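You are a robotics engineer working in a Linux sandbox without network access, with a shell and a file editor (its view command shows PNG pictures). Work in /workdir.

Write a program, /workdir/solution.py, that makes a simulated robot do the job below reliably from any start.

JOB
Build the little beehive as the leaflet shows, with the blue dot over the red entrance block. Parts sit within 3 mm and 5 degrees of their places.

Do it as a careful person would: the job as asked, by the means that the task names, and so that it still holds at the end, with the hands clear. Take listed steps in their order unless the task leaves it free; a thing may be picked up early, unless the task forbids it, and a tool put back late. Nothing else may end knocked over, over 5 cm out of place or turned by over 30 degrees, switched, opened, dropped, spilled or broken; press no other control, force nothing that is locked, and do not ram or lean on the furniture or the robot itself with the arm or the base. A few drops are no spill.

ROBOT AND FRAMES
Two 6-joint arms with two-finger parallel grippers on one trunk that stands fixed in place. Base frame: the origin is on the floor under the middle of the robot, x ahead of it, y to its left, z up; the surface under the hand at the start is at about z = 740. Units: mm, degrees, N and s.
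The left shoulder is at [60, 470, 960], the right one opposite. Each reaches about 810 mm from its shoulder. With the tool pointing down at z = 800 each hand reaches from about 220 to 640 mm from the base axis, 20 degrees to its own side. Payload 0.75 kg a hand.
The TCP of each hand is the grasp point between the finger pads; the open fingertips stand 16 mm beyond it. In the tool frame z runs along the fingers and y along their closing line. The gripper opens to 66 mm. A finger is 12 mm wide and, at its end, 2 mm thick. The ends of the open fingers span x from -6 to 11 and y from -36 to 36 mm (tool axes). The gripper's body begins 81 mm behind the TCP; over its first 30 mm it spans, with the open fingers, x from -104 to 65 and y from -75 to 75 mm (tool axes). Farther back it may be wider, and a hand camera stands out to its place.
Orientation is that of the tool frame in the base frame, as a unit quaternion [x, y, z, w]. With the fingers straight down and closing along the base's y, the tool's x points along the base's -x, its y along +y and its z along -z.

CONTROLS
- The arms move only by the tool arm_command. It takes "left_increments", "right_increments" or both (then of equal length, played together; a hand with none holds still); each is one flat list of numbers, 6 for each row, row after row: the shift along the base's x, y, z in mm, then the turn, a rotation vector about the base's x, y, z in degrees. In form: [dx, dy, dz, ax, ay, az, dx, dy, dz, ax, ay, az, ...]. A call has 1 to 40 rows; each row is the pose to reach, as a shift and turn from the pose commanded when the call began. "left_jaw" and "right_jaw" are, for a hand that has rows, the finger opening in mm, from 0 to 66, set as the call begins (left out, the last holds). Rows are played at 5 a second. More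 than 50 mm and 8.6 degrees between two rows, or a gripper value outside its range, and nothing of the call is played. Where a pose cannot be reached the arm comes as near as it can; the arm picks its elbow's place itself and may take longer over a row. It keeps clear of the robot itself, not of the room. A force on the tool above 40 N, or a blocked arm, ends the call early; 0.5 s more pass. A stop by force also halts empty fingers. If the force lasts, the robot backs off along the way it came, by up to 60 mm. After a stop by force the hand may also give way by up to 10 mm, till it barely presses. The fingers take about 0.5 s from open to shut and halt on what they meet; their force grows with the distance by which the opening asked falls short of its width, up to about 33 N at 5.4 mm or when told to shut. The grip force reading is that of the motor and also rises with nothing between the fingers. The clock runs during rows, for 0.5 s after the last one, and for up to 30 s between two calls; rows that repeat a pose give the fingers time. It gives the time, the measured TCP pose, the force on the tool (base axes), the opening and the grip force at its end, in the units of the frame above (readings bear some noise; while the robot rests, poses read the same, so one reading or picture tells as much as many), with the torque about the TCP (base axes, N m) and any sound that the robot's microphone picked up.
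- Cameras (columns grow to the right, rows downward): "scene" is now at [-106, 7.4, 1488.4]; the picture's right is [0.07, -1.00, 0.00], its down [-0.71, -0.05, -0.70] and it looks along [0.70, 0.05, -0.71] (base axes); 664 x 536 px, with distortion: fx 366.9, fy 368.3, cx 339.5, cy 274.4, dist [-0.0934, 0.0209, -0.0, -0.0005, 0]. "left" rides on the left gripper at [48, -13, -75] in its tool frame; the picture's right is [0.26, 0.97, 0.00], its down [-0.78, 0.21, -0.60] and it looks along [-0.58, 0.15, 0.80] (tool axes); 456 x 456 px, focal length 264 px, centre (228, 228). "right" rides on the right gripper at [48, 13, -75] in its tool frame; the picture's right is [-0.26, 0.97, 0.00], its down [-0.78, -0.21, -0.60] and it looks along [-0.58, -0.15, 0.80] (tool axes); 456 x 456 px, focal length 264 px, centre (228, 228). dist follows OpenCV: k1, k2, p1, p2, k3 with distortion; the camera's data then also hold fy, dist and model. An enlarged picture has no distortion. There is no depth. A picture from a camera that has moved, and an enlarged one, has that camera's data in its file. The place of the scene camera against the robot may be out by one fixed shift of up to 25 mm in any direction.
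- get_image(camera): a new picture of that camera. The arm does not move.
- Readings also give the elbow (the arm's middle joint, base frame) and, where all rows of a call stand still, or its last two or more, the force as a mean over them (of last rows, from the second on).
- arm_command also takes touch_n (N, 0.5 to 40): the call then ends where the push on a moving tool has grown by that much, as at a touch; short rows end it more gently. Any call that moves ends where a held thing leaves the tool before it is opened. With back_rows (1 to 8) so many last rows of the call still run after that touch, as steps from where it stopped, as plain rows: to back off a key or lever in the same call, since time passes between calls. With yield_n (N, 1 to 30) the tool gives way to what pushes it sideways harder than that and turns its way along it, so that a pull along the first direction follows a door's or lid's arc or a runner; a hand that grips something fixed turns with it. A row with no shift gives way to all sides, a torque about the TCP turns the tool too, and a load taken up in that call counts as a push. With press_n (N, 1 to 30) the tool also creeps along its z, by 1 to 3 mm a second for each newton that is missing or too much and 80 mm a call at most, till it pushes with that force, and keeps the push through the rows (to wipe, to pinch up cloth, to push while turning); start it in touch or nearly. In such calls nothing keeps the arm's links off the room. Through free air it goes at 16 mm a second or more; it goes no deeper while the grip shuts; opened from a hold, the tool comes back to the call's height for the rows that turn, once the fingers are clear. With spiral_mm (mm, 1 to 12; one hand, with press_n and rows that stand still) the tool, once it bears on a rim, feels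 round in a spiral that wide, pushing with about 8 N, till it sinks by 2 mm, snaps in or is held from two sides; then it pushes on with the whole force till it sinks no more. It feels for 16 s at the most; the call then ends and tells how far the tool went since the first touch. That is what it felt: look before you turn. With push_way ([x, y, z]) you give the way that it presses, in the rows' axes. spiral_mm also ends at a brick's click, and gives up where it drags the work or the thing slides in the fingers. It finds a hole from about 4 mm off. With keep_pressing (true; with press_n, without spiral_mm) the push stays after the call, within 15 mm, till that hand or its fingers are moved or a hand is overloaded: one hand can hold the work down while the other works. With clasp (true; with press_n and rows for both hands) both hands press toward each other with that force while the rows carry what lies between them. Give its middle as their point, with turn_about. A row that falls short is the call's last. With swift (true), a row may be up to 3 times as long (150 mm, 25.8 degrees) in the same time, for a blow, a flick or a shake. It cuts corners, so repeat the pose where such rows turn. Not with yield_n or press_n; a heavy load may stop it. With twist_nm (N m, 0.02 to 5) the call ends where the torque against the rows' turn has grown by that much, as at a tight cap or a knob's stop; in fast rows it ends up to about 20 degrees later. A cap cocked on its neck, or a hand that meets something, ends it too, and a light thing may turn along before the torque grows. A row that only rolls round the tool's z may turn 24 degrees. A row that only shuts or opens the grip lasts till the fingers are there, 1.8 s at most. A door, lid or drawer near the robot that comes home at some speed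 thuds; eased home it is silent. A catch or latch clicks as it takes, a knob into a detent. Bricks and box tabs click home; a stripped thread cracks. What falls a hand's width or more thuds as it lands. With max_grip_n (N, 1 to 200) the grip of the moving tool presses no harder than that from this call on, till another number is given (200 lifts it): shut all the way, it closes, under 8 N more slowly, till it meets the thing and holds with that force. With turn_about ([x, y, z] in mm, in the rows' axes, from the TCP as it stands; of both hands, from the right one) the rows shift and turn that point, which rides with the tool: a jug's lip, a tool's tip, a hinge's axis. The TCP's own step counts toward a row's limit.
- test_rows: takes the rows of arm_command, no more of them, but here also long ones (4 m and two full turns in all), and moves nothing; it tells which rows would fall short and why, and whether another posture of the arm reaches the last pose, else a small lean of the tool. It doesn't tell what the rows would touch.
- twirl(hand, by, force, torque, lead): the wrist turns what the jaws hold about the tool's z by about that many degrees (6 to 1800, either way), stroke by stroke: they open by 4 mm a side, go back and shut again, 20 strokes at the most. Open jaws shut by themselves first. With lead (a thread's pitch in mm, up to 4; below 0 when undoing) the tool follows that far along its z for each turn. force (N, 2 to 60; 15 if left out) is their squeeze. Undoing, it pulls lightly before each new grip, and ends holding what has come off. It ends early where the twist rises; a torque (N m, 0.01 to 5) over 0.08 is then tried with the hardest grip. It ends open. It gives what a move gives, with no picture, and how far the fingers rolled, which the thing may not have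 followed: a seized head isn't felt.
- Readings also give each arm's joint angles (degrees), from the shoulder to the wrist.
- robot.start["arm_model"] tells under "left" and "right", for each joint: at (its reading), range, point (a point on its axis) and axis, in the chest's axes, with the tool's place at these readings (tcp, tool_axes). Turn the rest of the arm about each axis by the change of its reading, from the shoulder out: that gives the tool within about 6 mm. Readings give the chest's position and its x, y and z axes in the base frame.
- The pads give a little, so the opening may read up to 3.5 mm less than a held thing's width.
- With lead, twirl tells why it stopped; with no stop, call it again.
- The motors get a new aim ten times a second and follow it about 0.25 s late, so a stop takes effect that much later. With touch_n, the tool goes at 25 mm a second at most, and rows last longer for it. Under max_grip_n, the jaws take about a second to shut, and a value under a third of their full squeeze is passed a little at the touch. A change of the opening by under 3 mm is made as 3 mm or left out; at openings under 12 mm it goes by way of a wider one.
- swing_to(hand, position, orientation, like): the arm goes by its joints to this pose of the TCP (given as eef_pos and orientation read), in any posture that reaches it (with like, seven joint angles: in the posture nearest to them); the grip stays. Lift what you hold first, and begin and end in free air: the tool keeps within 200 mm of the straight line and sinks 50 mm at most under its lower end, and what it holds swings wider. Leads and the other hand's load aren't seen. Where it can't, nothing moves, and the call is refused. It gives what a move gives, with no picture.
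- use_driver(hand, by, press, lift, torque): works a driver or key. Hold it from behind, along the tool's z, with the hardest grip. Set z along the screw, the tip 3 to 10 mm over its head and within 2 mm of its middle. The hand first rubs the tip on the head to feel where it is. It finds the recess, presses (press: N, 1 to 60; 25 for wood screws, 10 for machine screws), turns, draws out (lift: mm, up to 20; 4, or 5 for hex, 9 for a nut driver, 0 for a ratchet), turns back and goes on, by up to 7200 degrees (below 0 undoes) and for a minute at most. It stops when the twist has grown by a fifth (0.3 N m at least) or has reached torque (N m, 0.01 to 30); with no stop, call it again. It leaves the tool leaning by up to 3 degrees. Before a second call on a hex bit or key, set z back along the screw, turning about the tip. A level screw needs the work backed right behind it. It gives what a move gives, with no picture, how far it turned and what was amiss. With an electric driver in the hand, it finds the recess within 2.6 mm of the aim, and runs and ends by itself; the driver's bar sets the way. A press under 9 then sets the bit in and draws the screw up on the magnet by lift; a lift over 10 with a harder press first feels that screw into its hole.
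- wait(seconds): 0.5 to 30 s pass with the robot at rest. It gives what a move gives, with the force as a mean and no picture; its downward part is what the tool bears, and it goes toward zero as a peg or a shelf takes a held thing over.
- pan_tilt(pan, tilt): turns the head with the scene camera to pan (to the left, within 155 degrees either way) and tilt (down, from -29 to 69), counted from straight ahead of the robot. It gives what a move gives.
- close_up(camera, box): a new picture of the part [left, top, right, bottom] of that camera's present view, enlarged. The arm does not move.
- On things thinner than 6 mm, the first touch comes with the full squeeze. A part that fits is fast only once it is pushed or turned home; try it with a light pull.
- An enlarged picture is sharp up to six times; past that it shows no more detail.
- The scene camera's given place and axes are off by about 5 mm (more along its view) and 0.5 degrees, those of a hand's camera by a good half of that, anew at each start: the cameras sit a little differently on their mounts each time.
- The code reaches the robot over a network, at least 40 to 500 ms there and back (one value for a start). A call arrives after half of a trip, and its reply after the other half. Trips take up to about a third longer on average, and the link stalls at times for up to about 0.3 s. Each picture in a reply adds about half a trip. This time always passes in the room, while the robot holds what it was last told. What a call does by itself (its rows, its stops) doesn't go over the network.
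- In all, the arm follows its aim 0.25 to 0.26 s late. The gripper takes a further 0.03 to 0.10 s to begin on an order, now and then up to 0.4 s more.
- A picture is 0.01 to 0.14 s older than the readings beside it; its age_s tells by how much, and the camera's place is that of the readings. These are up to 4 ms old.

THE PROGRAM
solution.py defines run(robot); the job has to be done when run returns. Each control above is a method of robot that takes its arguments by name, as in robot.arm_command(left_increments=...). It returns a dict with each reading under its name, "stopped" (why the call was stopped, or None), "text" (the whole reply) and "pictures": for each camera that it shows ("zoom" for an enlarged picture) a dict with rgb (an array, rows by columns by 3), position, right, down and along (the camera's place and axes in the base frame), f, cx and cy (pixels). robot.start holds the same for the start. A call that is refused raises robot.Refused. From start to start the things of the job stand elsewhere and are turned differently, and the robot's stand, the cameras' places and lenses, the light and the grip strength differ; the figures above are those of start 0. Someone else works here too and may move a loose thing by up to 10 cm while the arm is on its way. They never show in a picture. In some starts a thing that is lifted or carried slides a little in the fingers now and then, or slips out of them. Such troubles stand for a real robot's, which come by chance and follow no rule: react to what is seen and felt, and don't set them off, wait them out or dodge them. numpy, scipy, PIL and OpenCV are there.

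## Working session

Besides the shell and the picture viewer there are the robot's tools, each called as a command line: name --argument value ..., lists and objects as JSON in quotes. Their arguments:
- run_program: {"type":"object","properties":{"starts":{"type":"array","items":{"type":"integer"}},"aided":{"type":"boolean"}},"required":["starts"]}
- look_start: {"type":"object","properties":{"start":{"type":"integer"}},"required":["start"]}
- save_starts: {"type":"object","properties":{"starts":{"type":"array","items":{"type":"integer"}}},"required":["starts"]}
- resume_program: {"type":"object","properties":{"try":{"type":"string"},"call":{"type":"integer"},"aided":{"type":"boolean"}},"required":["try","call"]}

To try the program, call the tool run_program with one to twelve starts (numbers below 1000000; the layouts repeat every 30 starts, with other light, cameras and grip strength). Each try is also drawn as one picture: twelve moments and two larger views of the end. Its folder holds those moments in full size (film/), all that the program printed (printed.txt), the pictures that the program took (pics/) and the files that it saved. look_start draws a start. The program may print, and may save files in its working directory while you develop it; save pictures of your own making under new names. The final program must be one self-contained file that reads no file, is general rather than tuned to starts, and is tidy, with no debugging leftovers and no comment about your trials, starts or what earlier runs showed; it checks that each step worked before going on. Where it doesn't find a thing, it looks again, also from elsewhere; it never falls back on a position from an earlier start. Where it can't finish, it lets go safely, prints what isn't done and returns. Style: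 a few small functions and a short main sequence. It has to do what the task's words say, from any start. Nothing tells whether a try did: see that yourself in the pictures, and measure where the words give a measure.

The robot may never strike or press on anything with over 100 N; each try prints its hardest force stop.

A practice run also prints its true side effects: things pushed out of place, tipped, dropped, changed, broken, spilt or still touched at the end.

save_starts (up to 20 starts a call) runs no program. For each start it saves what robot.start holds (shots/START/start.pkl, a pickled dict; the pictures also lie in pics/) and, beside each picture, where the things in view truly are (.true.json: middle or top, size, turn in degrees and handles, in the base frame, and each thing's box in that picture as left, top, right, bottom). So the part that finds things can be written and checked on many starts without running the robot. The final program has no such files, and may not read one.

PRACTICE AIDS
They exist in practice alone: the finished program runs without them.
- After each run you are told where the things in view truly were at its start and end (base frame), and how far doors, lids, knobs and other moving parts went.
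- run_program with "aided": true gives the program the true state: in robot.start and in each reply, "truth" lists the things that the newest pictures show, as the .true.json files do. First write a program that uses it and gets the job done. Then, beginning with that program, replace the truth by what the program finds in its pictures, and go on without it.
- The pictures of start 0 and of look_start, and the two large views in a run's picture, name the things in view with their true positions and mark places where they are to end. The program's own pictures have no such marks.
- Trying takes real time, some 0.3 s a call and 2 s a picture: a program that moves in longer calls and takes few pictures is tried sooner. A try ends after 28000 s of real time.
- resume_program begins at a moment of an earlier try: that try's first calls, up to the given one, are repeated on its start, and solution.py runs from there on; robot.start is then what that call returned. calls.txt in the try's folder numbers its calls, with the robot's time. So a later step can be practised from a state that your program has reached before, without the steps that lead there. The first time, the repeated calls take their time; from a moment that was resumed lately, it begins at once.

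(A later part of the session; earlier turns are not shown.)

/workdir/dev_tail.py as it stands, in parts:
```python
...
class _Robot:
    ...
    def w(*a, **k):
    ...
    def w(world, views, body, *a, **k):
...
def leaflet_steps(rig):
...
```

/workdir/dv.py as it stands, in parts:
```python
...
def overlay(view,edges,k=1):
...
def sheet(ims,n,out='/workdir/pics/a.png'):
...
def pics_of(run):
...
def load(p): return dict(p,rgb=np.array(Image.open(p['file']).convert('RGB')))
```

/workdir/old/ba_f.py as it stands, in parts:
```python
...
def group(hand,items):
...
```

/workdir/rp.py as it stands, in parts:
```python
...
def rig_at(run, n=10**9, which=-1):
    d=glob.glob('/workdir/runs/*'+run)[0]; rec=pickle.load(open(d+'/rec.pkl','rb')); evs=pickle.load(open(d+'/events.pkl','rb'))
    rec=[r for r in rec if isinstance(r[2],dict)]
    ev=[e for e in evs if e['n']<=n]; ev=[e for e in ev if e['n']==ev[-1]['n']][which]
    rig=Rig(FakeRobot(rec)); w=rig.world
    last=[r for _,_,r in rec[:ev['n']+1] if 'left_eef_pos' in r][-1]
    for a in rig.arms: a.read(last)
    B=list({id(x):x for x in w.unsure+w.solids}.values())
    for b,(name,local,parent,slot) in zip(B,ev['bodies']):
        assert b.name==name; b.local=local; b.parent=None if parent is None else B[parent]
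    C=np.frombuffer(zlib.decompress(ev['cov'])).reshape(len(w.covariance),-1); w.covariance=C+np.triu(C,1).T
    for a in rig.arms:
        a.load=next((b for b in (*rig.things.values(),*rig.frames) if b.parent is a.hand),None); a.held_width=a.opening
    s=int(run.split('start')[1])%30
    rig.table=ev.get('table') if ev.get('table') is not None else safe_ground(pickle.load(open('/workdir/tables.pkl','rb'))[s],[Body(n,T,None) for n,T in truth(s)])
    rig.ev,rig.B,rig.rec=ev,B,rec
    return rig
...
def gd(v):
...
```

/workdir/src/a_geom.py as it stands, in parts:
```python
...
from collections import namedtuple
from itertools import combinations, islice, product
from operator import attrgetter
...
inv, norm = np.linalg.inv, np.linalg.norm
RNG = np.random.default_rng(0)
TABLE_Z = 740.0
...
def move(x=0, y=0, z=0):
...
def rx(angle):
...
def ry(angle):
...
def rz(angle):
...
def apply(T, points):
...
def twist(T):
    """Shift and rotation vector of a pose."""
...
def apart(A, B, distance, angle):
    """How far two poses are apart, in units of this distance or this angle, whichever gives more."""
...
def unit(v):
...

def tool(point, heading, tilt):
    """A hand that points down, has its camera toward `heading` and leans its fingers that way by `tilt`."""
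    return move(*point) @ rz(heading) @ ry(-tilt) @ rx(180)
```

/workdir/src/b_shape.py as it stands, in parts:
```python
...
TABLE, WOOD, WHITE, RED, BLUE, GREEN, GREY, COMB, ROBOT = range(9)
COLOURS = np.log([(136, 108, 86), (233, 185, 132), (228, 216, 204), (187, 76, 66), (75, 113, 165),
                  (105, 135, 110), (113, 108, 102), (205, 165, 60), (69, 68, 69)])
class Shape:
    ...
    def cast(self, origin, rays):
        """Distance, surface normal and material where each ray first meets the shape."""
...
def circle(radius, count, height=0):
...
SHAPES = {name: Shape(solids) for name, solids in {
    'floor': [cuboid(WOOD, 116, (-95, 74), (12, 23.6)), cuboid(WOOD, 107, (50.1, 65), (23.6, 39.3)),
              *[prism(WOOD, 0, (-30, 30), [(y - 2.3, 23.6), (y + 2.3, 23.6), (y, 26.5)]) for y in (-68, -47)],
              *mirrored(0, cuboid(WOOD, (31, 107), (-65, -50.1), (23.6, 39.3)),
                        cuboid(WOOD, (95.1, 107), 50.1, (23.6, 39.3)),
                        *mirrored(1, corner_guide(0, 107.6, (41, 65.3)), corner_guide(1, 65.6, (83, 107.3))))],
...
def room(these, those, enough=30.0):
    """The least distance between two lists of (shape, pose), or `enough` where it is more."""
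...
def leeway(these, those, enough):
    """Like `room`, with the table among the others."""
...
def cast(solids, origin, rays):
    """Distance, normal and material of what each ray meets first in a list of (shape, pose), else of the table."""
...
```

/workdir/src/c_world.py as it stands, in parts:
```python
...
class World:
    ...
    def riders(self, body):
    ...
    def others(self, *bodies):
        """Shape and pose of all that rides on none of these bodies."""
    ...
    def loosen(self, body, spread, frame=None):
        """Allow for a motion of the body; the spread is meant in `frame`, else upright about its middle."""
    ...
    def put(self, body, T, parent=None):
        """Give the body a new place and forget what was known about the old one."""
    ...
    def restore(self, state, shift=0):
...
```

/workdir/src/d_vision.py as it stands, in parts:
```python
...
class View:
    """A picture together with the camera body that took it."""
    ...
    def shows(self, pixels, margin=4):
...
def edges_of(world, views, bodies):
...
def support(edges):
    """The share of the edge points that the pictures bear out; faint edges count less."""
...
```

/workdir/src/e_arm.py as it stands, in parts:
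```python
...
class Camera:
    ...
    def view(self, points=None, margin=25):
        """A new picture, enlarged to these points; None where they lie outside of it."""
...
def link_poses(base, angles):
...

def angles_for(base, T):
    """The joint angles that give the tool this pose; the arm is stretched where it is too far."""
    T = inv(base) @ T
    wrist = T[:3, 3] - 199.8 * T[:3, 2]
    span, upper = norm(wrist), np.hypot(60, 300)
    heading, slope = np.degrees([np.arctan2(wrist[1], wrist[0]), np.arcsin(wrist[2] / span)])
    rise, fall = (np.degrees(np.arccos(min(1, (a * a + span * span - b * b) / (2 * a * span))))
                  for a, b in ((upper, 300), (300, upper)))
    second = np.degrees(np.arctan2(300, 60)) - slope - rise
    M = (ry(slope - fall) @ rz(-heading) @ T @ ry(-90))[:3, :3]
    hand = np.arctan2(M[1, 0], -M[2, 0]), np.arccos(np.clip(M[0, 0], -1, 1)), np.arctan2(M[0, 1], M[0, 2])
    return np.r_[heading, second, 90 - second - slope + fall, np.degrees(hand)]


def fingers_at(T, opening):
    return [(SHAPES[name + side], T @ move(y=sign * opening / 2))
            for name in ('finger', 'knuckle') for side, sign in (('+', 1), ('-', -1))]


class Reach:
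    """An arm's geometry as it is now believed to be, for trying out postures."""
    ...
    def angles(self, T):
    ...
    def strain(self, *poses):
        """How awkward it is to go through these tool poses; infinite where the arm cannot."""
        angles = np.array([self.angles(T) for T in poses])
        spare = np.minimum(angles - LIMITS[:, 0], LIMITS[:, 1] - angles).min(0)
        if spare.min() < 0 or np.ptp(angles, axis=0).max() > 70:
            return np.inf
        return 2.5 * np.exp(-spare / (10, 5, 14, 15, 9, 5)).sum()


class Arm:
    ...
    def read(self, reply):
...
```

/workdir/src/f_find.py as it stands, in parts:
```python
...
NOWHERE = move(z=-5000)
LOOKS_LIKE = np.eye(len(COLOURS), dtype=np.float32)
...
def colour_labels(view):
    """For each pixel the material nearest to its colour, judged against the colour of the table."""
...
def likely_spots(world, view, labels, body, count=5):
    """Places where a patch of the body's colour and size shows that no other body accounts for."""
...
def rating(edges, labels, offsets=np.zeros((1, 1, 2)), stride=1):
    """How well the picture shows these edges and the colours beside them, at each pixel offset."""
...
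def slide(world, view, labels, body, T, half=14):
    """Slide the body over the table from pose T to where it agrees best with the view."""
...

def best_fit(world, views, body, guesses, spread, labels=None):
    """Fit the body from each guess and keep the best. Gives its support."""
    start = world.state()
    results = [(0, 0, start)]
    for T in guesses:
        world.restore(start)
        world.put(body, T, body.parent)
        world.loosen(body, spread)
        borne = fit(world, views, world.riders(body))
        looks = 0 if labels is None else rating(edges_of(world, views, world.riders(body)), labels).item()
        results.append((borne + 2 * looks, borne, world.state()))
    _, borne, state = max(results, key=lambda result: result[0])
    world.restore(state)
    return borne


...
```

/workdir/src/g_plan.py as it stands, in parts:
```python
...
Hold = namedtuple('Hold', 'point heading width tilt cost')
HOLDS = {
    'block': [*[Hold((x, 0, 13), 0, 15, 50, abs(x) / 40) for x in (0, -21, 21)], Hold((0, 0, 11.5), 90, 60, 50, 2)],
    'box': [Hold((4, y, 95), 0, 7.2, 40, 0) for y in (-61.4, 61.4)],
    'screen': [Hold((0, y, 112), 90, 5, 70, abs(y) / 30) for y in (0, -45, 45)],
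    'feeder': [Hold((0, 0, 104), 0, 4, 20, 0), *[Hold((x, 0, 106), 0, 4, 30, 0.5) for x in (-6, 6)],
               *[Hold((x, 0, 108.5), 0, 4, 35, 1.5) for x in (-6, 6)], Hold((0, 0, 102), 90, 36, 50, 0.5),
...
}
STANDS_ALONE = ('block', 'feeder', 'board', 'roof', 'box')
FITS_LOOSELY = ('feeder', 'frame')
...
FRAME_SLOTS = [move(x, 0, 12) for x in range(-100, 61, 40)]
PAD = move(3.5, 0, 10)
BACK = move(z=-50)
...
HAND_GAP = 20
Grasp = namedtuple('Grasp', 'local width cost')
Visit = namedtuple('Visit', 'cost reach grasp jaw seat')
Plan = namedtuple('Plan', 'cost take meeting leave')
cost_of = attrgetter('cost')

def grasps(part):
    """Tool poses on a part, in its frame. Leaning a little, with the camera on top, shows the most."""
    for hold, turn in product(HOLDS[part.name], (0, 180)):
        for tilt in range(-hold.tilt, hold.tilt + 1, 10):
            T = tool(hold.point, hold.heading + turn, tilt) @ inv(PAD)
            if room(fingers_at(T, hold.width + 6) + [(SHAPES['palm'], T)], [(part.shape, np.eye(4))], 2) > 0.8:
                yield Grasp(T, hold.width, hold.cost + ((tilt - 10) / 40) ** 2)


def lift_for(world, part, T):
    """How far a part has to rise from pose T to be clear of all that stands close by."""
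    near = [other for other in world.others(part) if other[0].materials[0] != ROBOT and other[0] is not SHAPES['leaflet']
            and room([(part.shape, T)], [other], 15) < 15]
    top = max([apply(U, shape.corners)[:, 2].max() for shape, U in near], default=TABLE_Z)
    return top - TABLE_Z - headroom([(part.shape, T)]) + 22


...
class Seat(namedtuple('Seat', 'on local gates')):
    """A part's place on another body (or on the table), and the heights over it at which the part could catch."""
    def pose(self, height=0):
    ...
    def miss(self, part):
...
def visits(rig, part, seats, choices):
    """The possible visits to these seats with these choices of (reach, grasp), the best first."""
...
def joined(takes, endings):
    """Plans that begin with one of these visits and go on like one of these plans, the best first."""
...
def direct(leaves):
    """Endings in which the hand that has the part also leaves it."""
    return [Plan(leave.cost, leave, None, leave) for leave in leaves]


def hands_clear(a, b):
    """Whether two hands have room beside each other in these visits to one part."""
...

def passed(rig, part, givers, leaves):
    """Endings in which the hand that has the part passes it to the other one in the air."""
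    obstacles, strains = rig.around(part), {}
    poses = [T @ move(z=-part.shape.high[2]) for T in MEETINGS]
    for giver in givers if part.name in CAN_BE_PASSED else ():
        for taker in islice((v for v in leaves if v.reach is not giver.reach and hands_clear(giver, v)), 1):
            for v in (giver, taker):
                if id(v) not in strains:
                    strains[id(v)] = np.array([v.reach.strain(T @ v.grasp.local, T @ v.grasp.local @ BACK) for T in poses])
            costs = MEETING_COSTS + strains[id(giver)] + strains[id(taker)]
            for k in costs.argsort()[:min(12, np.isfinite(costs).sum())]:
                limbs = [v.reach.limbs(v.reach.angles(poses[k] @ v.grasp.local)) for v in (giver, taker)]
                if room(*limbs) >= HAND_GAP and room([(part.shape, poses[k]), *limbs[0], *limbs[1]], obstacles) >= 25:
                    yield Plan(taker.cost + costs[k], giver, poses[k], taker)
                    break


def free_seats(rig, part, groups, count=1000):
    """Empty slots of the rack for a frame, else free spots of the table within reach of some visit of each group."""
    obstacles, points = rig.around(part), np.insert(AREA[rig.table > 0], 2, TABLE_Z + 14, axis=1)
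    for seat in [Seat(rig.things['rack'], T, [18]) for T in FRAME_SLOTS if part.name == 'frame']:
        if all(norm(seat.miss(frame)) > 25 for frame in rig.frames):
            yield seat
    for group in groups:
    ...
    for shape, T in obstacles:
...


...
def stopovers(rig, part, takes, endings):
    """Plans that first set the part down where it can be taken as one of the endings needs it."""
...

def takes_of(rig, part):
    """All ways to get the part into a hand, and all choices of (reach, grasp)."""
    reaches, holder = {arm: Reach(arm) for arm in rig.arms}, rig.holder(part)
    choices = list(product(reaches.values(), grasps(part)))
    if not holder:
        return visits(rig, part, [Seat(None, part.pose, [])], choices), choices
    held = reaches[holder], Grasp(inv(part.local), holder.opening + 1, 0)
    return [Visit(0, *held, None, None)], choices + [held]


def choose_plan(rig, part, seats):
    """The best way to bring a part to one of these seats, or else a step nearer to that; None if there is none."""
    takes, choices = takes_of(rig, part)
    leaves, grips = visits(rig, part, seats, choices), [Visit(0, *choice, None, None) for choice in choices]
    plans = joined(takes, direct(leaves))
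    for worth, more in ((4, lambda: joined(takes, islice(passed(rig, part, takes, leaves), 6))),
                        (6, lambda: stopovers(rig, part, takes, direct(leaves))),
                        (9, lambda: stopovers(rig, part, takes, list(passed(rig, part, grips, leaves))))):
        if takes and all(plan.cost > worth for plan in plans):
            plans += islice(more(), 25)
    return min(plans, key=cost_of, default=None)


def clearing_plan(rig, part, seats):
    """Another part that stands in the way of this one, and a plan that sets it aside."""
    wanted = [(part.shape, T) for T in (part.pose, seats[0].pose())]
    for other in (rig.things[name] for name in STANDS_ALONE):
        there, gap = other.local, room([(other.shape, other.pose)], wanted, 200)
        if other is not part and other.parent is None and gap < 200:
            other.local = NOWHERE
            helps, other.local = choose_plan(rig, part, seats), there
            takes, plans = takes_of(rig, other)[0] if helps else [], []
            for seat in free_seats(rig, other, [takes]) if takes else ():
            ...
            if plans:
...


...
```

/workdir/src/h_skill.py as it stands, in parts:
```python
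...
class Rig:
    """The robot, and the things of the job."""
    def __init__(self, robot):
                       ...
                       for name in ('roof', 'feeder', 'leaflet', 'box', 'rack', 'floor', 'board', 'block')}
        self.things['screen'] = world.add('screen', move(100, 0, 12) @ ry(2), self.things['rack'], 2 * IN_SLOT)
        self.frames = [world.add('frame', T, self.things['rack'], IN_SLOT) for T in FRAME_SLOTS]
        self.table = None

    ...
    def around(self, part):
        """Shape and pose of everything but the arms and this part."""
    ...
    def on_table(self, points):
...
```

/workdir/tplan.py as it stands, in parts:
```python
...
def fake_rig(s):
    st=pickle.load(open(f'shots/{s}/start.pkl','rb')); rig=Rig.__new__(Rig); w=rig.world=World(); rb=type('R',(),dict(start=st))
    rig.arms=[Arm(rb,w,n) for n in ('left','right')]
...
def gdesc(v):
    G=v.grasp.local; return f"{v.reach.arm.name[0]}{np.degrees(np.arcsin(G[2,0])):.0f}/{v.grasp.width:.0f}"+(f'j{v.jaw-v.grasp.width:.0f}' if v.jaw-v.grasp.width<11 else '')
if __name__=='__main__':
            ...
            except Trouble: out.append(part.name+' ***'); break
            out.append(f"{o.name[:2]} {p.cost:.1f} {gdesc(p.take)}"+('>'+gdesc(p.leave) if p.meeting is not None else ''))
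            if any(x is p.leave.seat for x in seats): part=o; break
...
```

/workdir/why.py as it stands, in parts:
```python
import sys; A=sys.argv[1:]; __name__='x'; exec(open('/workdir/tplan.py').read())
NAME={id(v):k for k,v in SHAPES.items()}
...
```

View /workdir/pics/a.png

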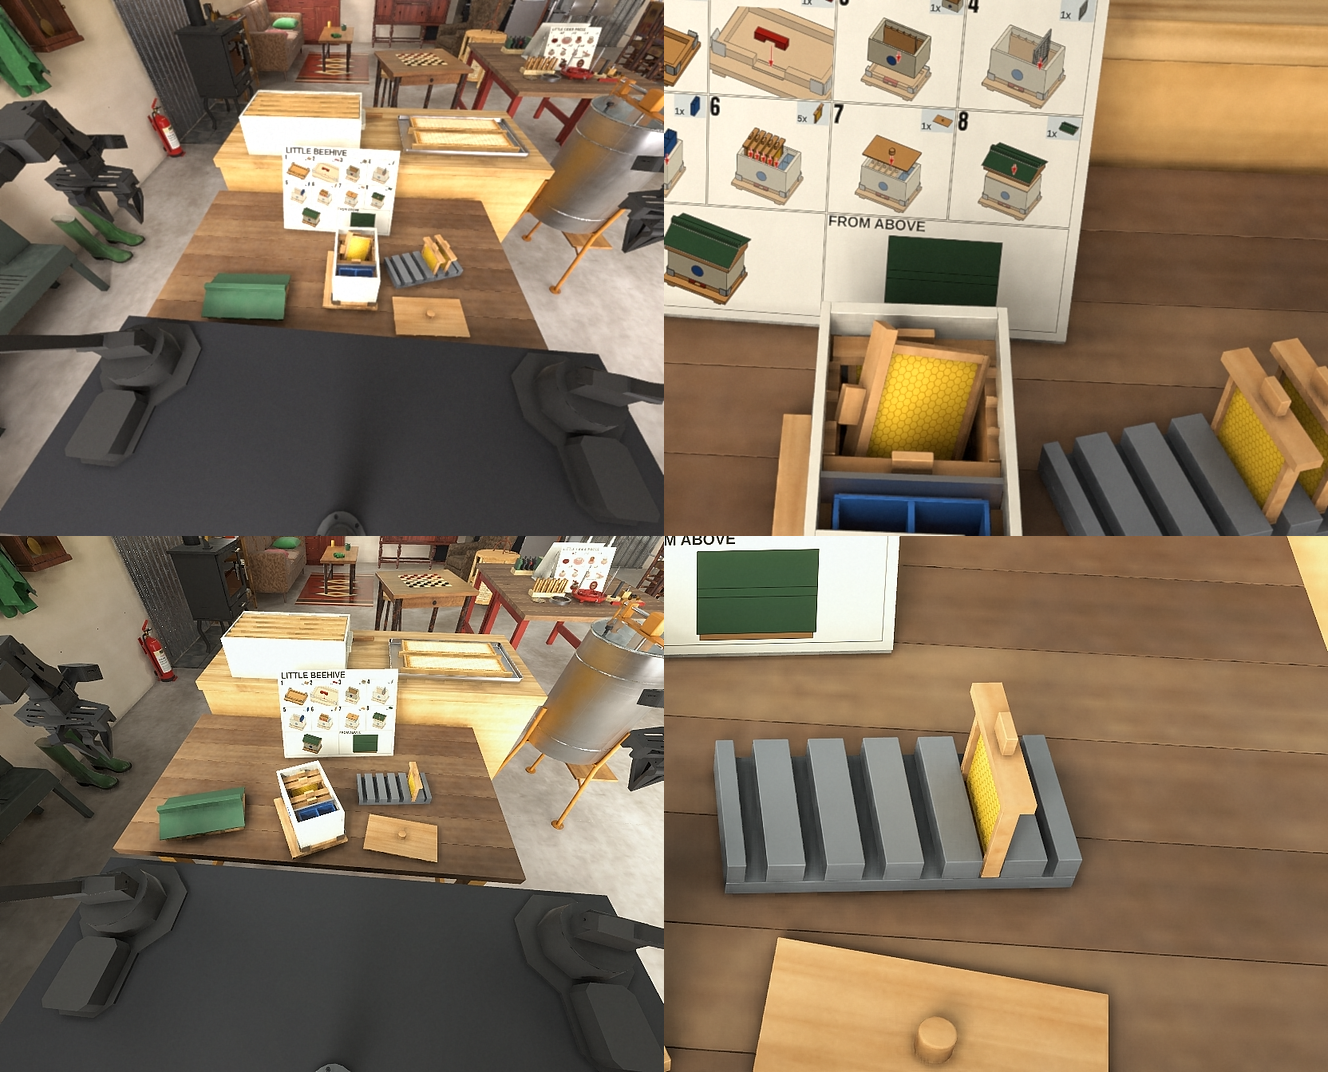

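```bash
cd /workdir; mkdir -p old/src13; cp src/* old/src13/
python - <<'EOF'
import re
def sub(f,a,b):
    s=open(f).read(); assert s.count(a)==1,(f,a,s.count(a)); open(f,'w').write(s.replace(a,b))
def between(f,a,b,new):
    s=open(f).read(); i=s.index(a); j=s.index(b,i); open(f,'w').write(s[:i]+new+s[j:])
open('ed.py','w').write('''def sub(f,a,b):
    f='/workdir/'+f; s=open(f).read(); assert s.count(a)==1,(f,a,s.count(a)); open(f,'w').write(s.replace(a,b))
def span(f,a,b,new):
    f='/workdir/'+f; s=open(f).read(); i=s.index(a); j=s.index(b,i) if b else len(s); open(f,'w').write(s[:i]+new+s[j:])
''')
E='src/e_arm.py'
between(E,'def angles_for','def fingers_at','''def angles_for(base, T):
    """The joint angles that give the tool this pose, or each of these poses; the arm is stretched where it is too far."""
    T = inv(base) @ T
    x, y, z = (T[..., :3, 3] - 199.8 * T[..., :3, 2]).T
    span, upper = np.sqrt(x * x + y * y + z * z), np.hypot(60, 300)
    heading, slope = np.arctan2(y, x), np.arcsin(z / span)
    rise, fall = (np.arccos(np.minimum(1, (a * a + span * span - b * b) / (2 * a * span)))
                  for a, b in ((upper, 300), (300, upper)))
    second = np.arctan2(300, 60) - slope - rise
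    M = (Rotation.from_euler('zy', np.transpose([-heading, slope - fall])).as_matrix() @ T[..., :3, :3]).T
    hand = np.arctan2(M[2, 1], -M[2, 2]), np.arccos(np.clip(M[2, 0], -1, 1)), np.arctan2(M[1, 0], -M[0, 0])
    return np.degrees([heading, second, np.pi / 2 - second - slope + fall, *hand]).T


''')
sub(E,'''        if spare.min() < 0 or np.ptp(angles, axis=0).max() > 70:
            return np.inf
        return 2.5 * np.exp(-spare / (10, 5, 14, 15, 9, 5)).sum()
''','''        possible = (spare.min(-1) >= 0) & (np.ptp(angles, axis=0).max(-1) <= 70)
        return 2.5 * np.where(possible, np.exp(-spare / (10, 5, 14, 15, 9, 5)).sum(-1), np.inf)
''')
G='src/g_plan.py'
sub('src/a_geom.py','from itertools import','from functools import cache\nfrom itertools import')
sub(G,"""    'screen': [Hold((0, y, 112), 90, 5, 70, abs(y) / 30) for y in (0, -45, 45)],
""","""    'screen': [Hold((0, y, z), 90, 5, 70, abs(y) / 30) for y, z in ((0, 112), (-45, 112), (45, 112), (-49, 92), (49, 92))],
""")
between(G,"STANDS_ALONE =","PAD = move","""ACROSS_X, ACROSS_Y, ACROSS_Z = rz(90), rz(0), rx(90)
MAKESHIFT_HOLDS = {
    'block': [((21, 0, 7.7), ACROSS_Y, 15), ((21, 0, 7.7), ACROSS_Z, 15.5)],
    'screen': [(point, ACROSS_X, 5) for point in ((0, 0, 14), (0, 36, 14), (0, 45, 60), (0, 45, 111))],
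    'feeder': [*[((0, 33, z), ACROSS_X, 36) for z in (18, 57)], *[((x, 46.5, 106), ACROSS_Y, 3) for x in (-6, 6)]],
    'frame': [*[((0, y, z), ACROSS_X, 12) for y, z in ((0, 6), (41, 9), (41, 45))], ((0, 45, 82), ACROSS_X, 20),
              ((0, 0, 94), ACROSS_Y, 25.6), *[((x, y, 83.1), ACROSS_Z, 8.2) for x, y in ((-6.5, 27), (6.5, 27), (0, 52))]],
    'board': [((x, y, 7.3), ACROSS_Z, 4.6) for x, y in ((0, 50), (92, 0), (92, 50), (92, -50))],
}
STANDS_ALONE = ('block', 'feeder', 'board', 'roof', 'box')
FITS_LOOSELY = ('feeder', 'frame')
RACK_SLOTS = {'frame': [move(x, 0, 12) for x in range(-100, 61, 40)], 'screen': [move(100, 0, 12)]}
""")
sub(G,"Plan = namedtuple('Plan', 'cost take meeting leave')","Plan = namedtuple('Plan', 'cost take passes leave')")
between(G,"def grasps(part)","def lift_for",'''@cache
def grasps(name):
    """Tool poses on a part, in its frame. Leaning a little, with the camera on top, shows the most."""
    found = [Grasp(tool(hold.point, hold.heading + turn, tilt) @ inv(PAD), hold.width, hold.cost + ((tilt - 10) / 40) ** 2)
             for hold, turn in product(HOLDS[name], (0, 180)) for tilt in range(-hold.tilt, hold.tilt + 1, 10)]
    found += [Grasp(rz(side) @ move(*point) @ across @ tool((0, 0, 0), turn, tilt) @ inv(PAD) @ move(z=-2.5), width, 7)
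              for point, across, width in MAKESHIFT_HOLDS.get(name, ())
              for side, turn, tilt in product((0, 180), (0, 180), range(0, 360, 18))]
    return [g for g in found if room(fingers_at(g.local, g.width + 6) + [(SHAPES['palm'], g.local)],
                                     [(SHAPES[name], np.eye(4))], 2) > 0.8]


''')
sub(G,"return [Plan(leave.cost, leave, None, leave) for leave in leaves]","return [Plan(leave.cost, leave, (), leave) for leave in leaves]")
between(G,"def passed(rig","def free_seats",'''def meetings(rig, part):
    """Poses of a part at which two hands might meet, and their costs: best upright, low and well over the table."""
    turns = np.array([rx(lean) @ rz(yaw) for lean, yaw in product((-20, 0, 20), range(0, 360, 20))] + list(ANY_WAY_UP[:400]))
    poses, costs = [], []
    for x, y, z in product((290, 340, 390), (-70, 0, 70), (940, 1000)):
        over_table = rig.on_table(circle(50, 8) + np.array([x, y]))
        poses.append(move(x, y, z) @ turns @ move(*-part.shape.middle))
        costs.append(2 + np.arccos(turns[:, 2, 2].clip(-1, 1)) / 2 + abs(y) / 700 + (z - 1000) / 300 + 0.7 * (not over_table))
    return np.vstack(poses), np.hstack(costs)


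def passed(rig, part, givers, endings):
    """Plans in which the part is passed in the air to the other hand, which goes on like one of these endings."""
    obstacles, (poses, prices), strains = rig.around(part), meetings(rig, part), {}
    for giver in givers if part.name in MAKESHIFT_HOLDS else ():
        for ending in islice((e for e in endings if e.take.reach is not giver.reach and hands_clear(giver, e.take)), 2):
            pair = giver, ending.take
            for v in pair:
                if id(v) not in strains:
                    strains[id(v)] = v.reach.strain(poses @ v.grasp.local, poses @ v.grasp.local @ BACK)
            costs = prices + sum(strains[id(v)] for v in pair)
            for k in costs.argsort()[:min(20, np.isfinite(costs).sum())]:
                limbs = [v.reach.limbs(v.reach.angles(poses[k] @ v.grasp.local)) for v in pair]
                if leeway([(part.shape, poses[k]), *limbs[0], *limbs[1]], obstacles, 30) >= 30 and room(*limbs) >= HAND_GAP:
                    yield Plan(ending.cost + costs[k], giver, ((poses[k], ending.take), *ending.passes), ending.leave)
                    break


''')
sub(G,'''    """Empty slots of the rack for a frame, else free spots of the table within reach of some visit of each group."""''',
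'''    """The part's empty slots in the rack, else free spots of the table within reach of some visit of each group."""''')
sub(G,'''for T in FRAME_SLOTS if part.name == 'frame']:
        if all(norm(seat.miss(frame)) > 25 for frame in rig.frames):''','''for T in RACK_SLOTS.get(part.name, ())]:
        if all(norm(seat.miss(frame)) > 25 for frame in (part, *rig.frames)):''')
between(G,"def takes_of","def clearing_plan",'''def takes_of(rig, part):
    """All ways to get the part into a hand, and all choices of (reach, grasp). After setbacks, chance has a say."""
    reaches, holder = {arm: Reach(arm) for arm in rig.arms}, rig.holder(part)
    choices = [(reach, grasp._replace(cost=grasp.cost + RNG.uniform(0, 2 * rig.setbacks)))
               for reach, grasp in product(reaches.values(), grasps(part.name))]
    if not holder:
        return visits(rig, part, [Seat(None, part.pose, [])], choices), choices
    held = reaches[holder], Grasp(inv(part.local), holder.opening + 1, 0)
    return [Visit(0, *held, None, None)], choices + [held]


def ever_longer_plans(rig, part, takes, choices, endings):
    grips = [Visit(grasp.cost / 2, reach, grasp, None, None) for reach, grasp in choices if RNG.random() < 200 / len(choices)]
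    yield joined(takes, endings)
    while takes and endings:
        yield joined(takes, islice(passed(rig, part, takes, endings), 12))
        yield islice(stopovers(rig, part, takes, endings), 25)
        endings = joined(grips, passed(rig, part, grips, endings))


def choose_plan(rig, part, seats):
    """The best way to bring a part to one of these seats, or else a step nearer to that; None if there is none."""
    (takes, choices), plans = takes_of(rig, part), []
    endings = direct(visits(rig, part, seats, choices))
    for good_enough, more in zip((4, 6, 9, 11, 20, 30), ever_longer_plans(rig, part, takes, choices, endings)):
        plans += more
        if any(plan.cost - takes[0].cost <= good_enough for plan in plans):
            break
    return min(plans, key=cost_of, default=None)


''')
sub('src/a_geom.py','''def tool(point''','''def random_turns(count, spread=None):
    """Poses that only turn: any way, or by about this many degrees about each axis."""
    turns = np.tile(np.eye(4), (count, 1, 1))
    quaternions = RNG.standard_normal((count, 4)) + (0, 0, 0, 115 / spread if spread else 0)
    turns[:, :3, :3] = Rotation.from_quat(quaternions).as_matrix()
    return turns


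def tool(point''')
sub(G,"list(ANY_WAY_UP[:400])","list(random_turns(400))")
H='src/h_skill.py'
sub(H,"move(100, 0, 12) @ ry(2)","RACK_SLOTS['screen'][0] @ ry(2)")
sub(H,"for T in FRAME_SLOTS]\n        self.table = None","for T in RACK_SLOTS['frame']]\n        self.table, self.setbacks = None, 0")
sub('tplan.py',"rig=Rig.__new__(Rig);","rig=Rig.__new__(Rig); rig.setbacks=0;")
sub('tplan.py',"""('>'+gdesc(p.leave) if p.meeting is not None else '')""","""''.join(f'>{apply(m,o.shape.middle).astype(int).tolist()}{np.degrees(np.arccos(min(1,m[2,2]))):.0f}>'.replace(' ','')+gdesc(v) for m,v in p.passes)""")
sub('tplan.py',"if v.jaw-v.grasp.width<11 else '')","if v.jaw and v.jaw-v.grasp.width<11 else '')+'M'*int(v.grasp.cost==7)")
EOF
cat > t1.py <<'EOF'
exec(open('rp.py').read())
for n in HOLDS:
    t=time.time(); g=grasps(n); print(n,len(g),sum(x.cost==7 for x in g),round(time.time()-t,1))
rig=rig_at('013_start49'); part=rig.things['screen']; seat=leaflet_steps(rig)[2][1]; seats=[seat, seat._replace(local=seat.local @ rz(180))]
a=rig.arms[0]; q=np.array([20,10,80,30,50,-100.]); print(angles_for(a.nominal,link_poses(a.nominal,q)[-1]))
t=time.time(); p=choose_plan(rig,part,seats); print(time.time()-t,p.cost,gd(p.take),[(m[:3,3],m[2,2],gd(v)) for m,v in p.passes])
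EOF
python t1.py; python tplan.py "[0]" & python tplan.py "[19]"; wait
```

```text
block 248 160 0.1
box 36 0 0.0
screen 322 192 0.2
feeder 314 132 0.2
frame 362 266 0.4
board 408 144 0.3
roof 18 0 0.0
[  20.   10.   80.   30.   50. -100.]
11.930835723876953 5.4168584584459865 r [  0. -49.  92.] z[ 0.   0.3 -0.9] t20 w5 c2.4 [(array([290. ,   0. , 878.5]), np.float64(1.0), 'l [  0.   0. 112.] z[ 0.  -0.6 -0.8] t-40 w5 c1.0')]
0 121 bl 6.2 l-20/15|bo 0.2 l10/7|sc 4.6 r20/5>[340,0,940]0>l-40/5|fe 3.8 r25/4|fr 4.9 r40/20>[340,0,940]0>l30/8j6|fr 5.3 r20/20>[340,0,940]0>l40/8j6|fr 3.1 r30/20>[340,0,940]0>l30/8|fr 3.2 r20/20>[340,0,940]0>l40/8|fr 3.2 r20/20>[340,0,940]0>l40/8|bo 2.9 r40/24|ro 0.7 l30/18
19 142 bl 4.4 l-10/15|bo 0.2 l10/7|sc 5.5 r20/5>[290,0,940]0>l-40/5|fe 1.6 r20/4|fr 5.2 r50/20>[290,0,940]23>l20/8j6|fr 4.2 r30/20>[290,0,940]0>l30/8j6|fr 3.6 r20/20>[290,0,940]0>l40/8|fr 3.5 r20/20>[290,0,940]0>l40/8|fr 3.8 r20/20>[290,0,940]0>l40/8|bo 1.6 l30/24|ro 0.7 l20/18
```

```bash
cd /workdir; python - <<'EOF'
from ed import *
sub('src/g_plan.py','''                limbs = [v.reach.limbs(v.reach.angles(poses[k] @ v.grasp.local)) for v in pair]
                if leeway([(part.shape, poses[k]), *limbs[0], *limbs[1]], obstacles, 30) >= 30 and room(*limbs) >= HAND_GAP:
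''','''                limbs = [v.reach.limbs(v.reach.angles(poses[k] @ v.grasp.local @ U)) for U in (np.eye(4), BACK) for v in pair]
                if leeway(sum(limbs, [(part.shape, poses[k])]), obstacles, 30) >= 30 and room(*limbs[:2]) >= HAND_GAP:
''')
F='src/f_find.py'
span(F,'def best_fit',None,'''def best_fit(world, views, body, guesses, spread, merit=lambda: 0):
    """Fit the body from each guess and keep the fit with the most support and merit. Gives its support."""
    start = world.state()
    results = [(-np.inf, 0, start)]
    for T in guesses:
        world.restore(start)
        world.put(body, T, body.parent)
        world.loosen(body, spread)
        borne = fit(world, views, world.riders(body))
        results.append((borne + merit(), borne, world.state()))
    _, borne, state = max(results, key=lambda result: result[0])
    world.restore(state)
    return borne


def locate(world, view, body, stances):
    """Search the whole view for the body, resting on the table in one of these stances. Gives its support."""
    world.put(body, NOWHERE)
    labels = colour_labels(view)
    guesses = [move(*spot, TABLE_Z) @ stance for spot in likely_spots(world, view, labels, body) for stance in stances]
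    for kept in (16, 6):
        slid = sorted((slide(world, view, labels, body, T) for T in guesses), key=lambda guess: -guess[0])
        guesses = [T for _, T in slid[:kept]]
    return best_fit(world, [view], body, guesses, (8, 8, 0.1, 0, 0, 5),
                    lambda: 2 * rating(edges_of(world, [view], world.riders(body)), labels).item())


# ---------------------------------------------------------------- finding a part that lies any way up

@cache
def silhouettes(shape):
    """Many directions, and from each the points and materials of a shape that an even bundle of rays meets."""
    grid = shape.radius * np.stack(np.meshgrid(*[np.linspace(-1, 1, 20)] * 2), -1).reshape(-1, 2)
    turns, points, materials = random_turns(600)[:, :3, :3], [], []
    for R in turns:
        eye = 700 * R[:, 2]
        rays = unit(grid @ R[:, :2].T - eye)
        distance, _, material = shape.cast(shape.middle + eye, rays)
        met = distance.argsort()[:170]
        points.append(eye + rays[met] * np.minimum(distance[met, None], 1000))
        materials.append(material[met])
    return turns[:, :, 2], np.float32(points), np.array(materials)


def explainer(world, view, body):
    """A function that tells for many poses of the body's middle how much of the view's colours only the body explains."""
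    columns, rows = view.size // 4
    pixels = 4 * np.stack(np.meshgrid(range(columns), range(rows)), -1).reshape(-1, 2)
    depth, _, expected = cast(world.others(body), view.camera.pose[:3, 3], view.rays(pixels))
    labels, (ways, points, materials) = colour_labels(view)[pixels[:, 1], pixels[:, 0]], silhouettes(body.shape)
    gains = (LOOKS_LIKE ** 2)[:, labels] - LOOKS_LIKE[expected, labels]
    gains[TABLE] = 0

    def explained(poses):
        T = np.float32(inv(view.camera.pose) @ poses)
        side = (np.einsum('nji,nj->ni', T[:, :3, :3], T[:, :3, 3]) @ ways.T).argmin(1)
        p = points[side] @ T[:, :3, :3].transpose(0, 2, 1) + T[:, None, :3, 3]
        pixels = view.centre + view.f * p[..., :2] / np.maximum(p[..., 2:], 1)
        shown = view.shows(pixels)
        cells = shown * ((pixels / 4 + 0.5).astype(int) @ (1, columns))
        return (gains[materials[side], cells] * shown * (norm(p, axis=2) < depth[cells])).sum(1) / 100
    return explained


def tumble(score, centre, spread, count=20):
    """Poses about a centre, turned any way, climb to a high score. Gives the best of those that differ."""
    swarm = random_turns(40000)
    swarm[:, :3, 3] = RNG.normal(centre, spread, (len(swarm), 3))
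    values = np.hstack([score(some) for some in np.split(swarm, 10)])
    swarm, values = swarm[np.argsort(-values)[:300]], np.sort(values)[::-1][:300]
    for step in np.geomspace(12, 2, 30):
        nudges = random_turns(10 * len(swarm), step)
        nudges[:, :3, 3] = RNG.normal(0, 0.7 * step, (len(nudges), 3))
        tries = np.repeat(swarm, 10, axis=0) @ nudges
        scores = score(tries)
        best = scores.reshape(-1, 10).argmax(1) + 10 * np.arange(len(swarm))
        better = scores[best] > values
        swarm[better], values[better] = tries[best[better]], scores[best[better]]
    found = []
    for T in swarm[np.argsort(-values)]:
        if len(found) < count and all(apart(T, U, 25, 25) > 1 for U in found):
            found.append(T)
    return found


def locate_fallen(world, views, body, spread, hunches):
    """Search these views for the body about its believed place, and at these poses. Gives its support."""
    def score(poses):
        return np.mean([explained(poses) for explained in explainers], axis=0)

    def merit():
        gap = leeway([(body.shape, body.pose)], world.others(body), 30)
        return score((body.pose @ middle)[None])[0] - max(gap / 150, -gap / 40)

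    explainers, middle = [explainer(world, view, body) for view in views], move(*body.shape.middle)
    guesses = [T @ inv(middle) for T in tumble(score, body.middle, spread)]
    return best_fit(world, views, body, [*hunches, *guesses], (10, 10, 10, 8, 8, 8), merit)


''')
EOF
cat > t1.py <<'EOF'
exec(open('rp.py').read())
ims=[]
for run,hint in (('013_start46',(491.3,-27.2,900)),('013_start36',(565.5,-182.9,752))):
    rig=rig_at(run); w=rig.world; part=rig.B[rig.ev['body']]
    last=[r for _,_,r in rig.rec if 'left_eef_pos' in r][-1]
    for a in rig.arms: a.read(last)
    P=pics_of(run); p=load(P[max(P)]); v=View(p,rig.scene.body)
    w.put(part,move(*hint)); t=time.time()
    _f=fit
    def fit(w,vs,bs):
        a=part.pose; r=_f(w,vs,bs); print(f'{r:.2f}',part.middle,part.pose[2,:3],twist(inv(a)@part.pose),round(leeway([(part.shape,part.pose)],w.others(part),30),1)); return r
    b=locate_fallen(w,[v],part,70,[]); fit=_f; print(b,time.time()-t,part.middle,np.degrees(np.arccos(part.pose[2,2])))
    ims+=[overlay(v,edges_of(w,[v],[part])),np.exp(COLOURS).astype(np.uint8)[colour_labels(v)]]
sheet(ims,2)
EOF
python t1.py
```

```text
0.20 [ 647.66 -153.69  983.61] [-0.01 -0.04  1.  ] [  0.74   5.51 -12.93  -1.78  -5.84   4.96] 30
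0.05 [ 607.19 -174.15 1003.7 ] [-0.78  0.15 -0.61] [-5.62  2.12 13.81 -2.74  9.14 -1.31] 30
0.08 [ 566.31 -163.56 1035.99] [-0.7   0.16 -0.69] [-11.51   3.51  10.22   1.27  11.57  -4.43] 30
0.10 [ 542.69 -148.89 1049.66] [-0.74  0.14 -0.66] [-12.92  -1.98  12.32  -1.45  12.03  -3.82] 30
0.14 [ 600.77 -144.81 1021.32] [-0.11 -0.06  0.99] [-0.41 19.96 -3.82  5.48 -0.49  1.63] 30
0.06 [ 641.99 -171.23  982.5 ] [-0.66  0.2  -0.72] [-8.77 -2.32 12.42 -5.34 10.58  2.88] 30
0.08 [ 615.34 -181.56 1005.49] [-0.13  0.25  0.96] [  5.6  -11.21  -7.55 -12.89  -1.24 -10.97] 30
0.14 [ 696.19 -165.01  969.89] [ 0.88 -0.11 -0.46] [ 2.    0.12 -1.17 -2.39 -2.16 -2.58] 30
0.10 [ 547.94 -151.24 1053.83] [-0.01  0.18  0.98] [ 7.83 -8.73 -0.18 -8.79 -4.2  -1.61] 30
0.10 [ 605.28 -156.33 1003.9 ] [ 0.81 -0.08 -0.58] [ 4.47  4.79 17.19 -1.69 -8.17  0.61] 30
0.21 [ 579.42 -142.38 1031.49] [ 0.84 -0.07 -0.53] [ 5.55 17.05  7.08 -6.86 -5.43  3.11] 30
0.14 [ 538.33 -141.37 1045.84] [ 0.87 -0.09 -0.49] [-3.24  3.44  9.75 -7.89 -6.03 -0.47] 30
0.10 [ 572.68 -177.97 1033.42] [-0.18  0.21  0.96] [  3.76  -2.51  -7.84 -10.65   3.09  -6.95] 30
0.06 [ 584.85 -173.36 1017.13] [ 0.8  -0.2  -0.57] [ 2.37  1.27 15.66  3.31 -8.07 -0.38] 30
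0.06 [ 645.36 -172.52  998.32] [-0.02  0.65  0.76] [ 3.15 -6.11 -0.32 -2.2  -5.34 -3.91] 30
0.22 [ 610.45 -147.17 1007.58] [-0.06  0.07  1.  ] [  1.6  -13.62  -6.45   2.9    2.21  -0.03] 30
0.08 [ 647.48 -187.58  991.42] [ 0.59 -0.81 -0.02] [-10.73   3.74   3.87   1.69   1.98  12.1 ] 30
0.21 [ 507.01 -130.81 1075.56] [-0.93  0.06 -0.37] [-1.25  1.45  5.78  9.6   5.76  4.42] 30
0.15 [ 571.59 -146.44 1039.8 ] [-0.9   0.08 -0.43] [ -6.45 -13.07   0.36   5.48   6.32   7.22] 30
0.14 [ 609.83 -152.63 1010.2 ] [-0.93  0.12 -0.35] [-2.87 -9.68  5.31  8.64  7.96 -4.05] 30
0.14319144808569384 6.670384168624878 [ 696.19 -165.01  969.89] 117.55682194916315
0.72 [ 561.06 -187.45  791.47] [0.01 0.02 1.  ] [ 2.98 12.52  5.84 12.42 -4.96 -0.03] -6.0
0.73 [ 559.5  -186.92  793.02] [-0.01 -0.02  1.  ] [-0.6  -3.38  0.62 -3.5  -0.93 -0.36] -6.0
0.29 [ 565.54 -188.04  784.98] [-0.    0.99 -0.11] [ -1.6  -11.74  -1.02 -15.76   0.89  -4.79] -15.2
0.70 [ 552.07 -184.83  799.47] [0.01 0.01 1.  ] [  6.38  17.28 -11.02   4.93  -1.36  -1.57] -4.4
0.69 [ 573.66 -190.93  780.14] [-0.01 -0.04  1.  ] [-13.11   4.94  12.82   5.06  13.91   1.78] -12.5
0.45 [ 554.95 -185.28  796.73] [0.   1.   0.01] [-3.5  -5.08  6.95  3.11 -1.1  -1.1 ] -4.8
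0.40 [ 555.53 -185.49  768.14] [-0.01 -1.   -0.01] [-4.34 14.31 -6.99  7.13  2.29 -1.6 ] -28.6
0.40 [ 552.69 -184.77  790.95] [ 0.07 -0.04 -1.  ] [ 2.74 -8.64 -6.08 -2.22  0.45 -0.78] -4.8
0.50 [ 582.2  -192.42  772.38] [-0.01  0.04  1.  ] [ 20.03   9.4   12.77   1.11 -20.17  -0.77] -20.5
0.45 [ 509.5  -174.96  840.34] [-0.1   0.1   0.99] [ 2.03  3.44  1.39 -0.47 -1.2   1.07] 15.0
0.43 [ 552.46 -184.31  791.14] [ 0.13 -0.94  0.31] [ 2.2   2.6  -4.15 -4.18 -1.62 -3.3 ] -8.5
0.39 [ 557.63 -186.36  785.47] [-0.07  0.04 -1.  ] [-3.73  9.94 -3.27  2.84  1.93  3.67] -6.2
0.35 [ 565.97 -194.    764.76] [-0.06  0.39  0.92] [ 6.95 -7.57 -2.18 -2.69 -0.31  5.51] -39.5
0.38 [ 529.34 -183.49  816.66] [0.14 0.31 0.94] [  5.24 -11.8   10.32  -8.43  -2.7    5.11] -5.9
0.29 [ 556.66 -192.22  772.12] [ 0.06 -0.96 -0.28] [-2.82  3.75  7.81  1.12 -4.24  4.34] -32.7
0.29 [ 553.03 -184.29  786.72] [-0.09 -0.99  0.07] [ 3.05  6.82  1.57 -1.37  0.47  1.14] -8.4
0.34 [ 556.13 -185.46  759.22] [ 0.11 -0.98  0.16] [-2.75  4.69  4.99 -1.46  1.9   8.01] -34.0
0.35 [ 551.54 -189.43  769.92] [ 0.05  0.99 -0.13] [-3.55  2.16  6.36  3.49  4.77  9.21] -31.3
0.37 [ 569.06 -187.78  755.53] [ 0.31 -0.06 -0.95] [-6.99  1.83  3.11  5.09  6.22  2.41] -34.8
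0.23 [ 573.65 -184.78  757.13] [-0.16 -0.91  0.39] [ 0.9   0.38 -3.11 -2.43  0.68 -3.33] -43.8
0.7009725145493613 5.557961463928223 [ 552.07 -184.83  799.47] 0.8710999409512369
```

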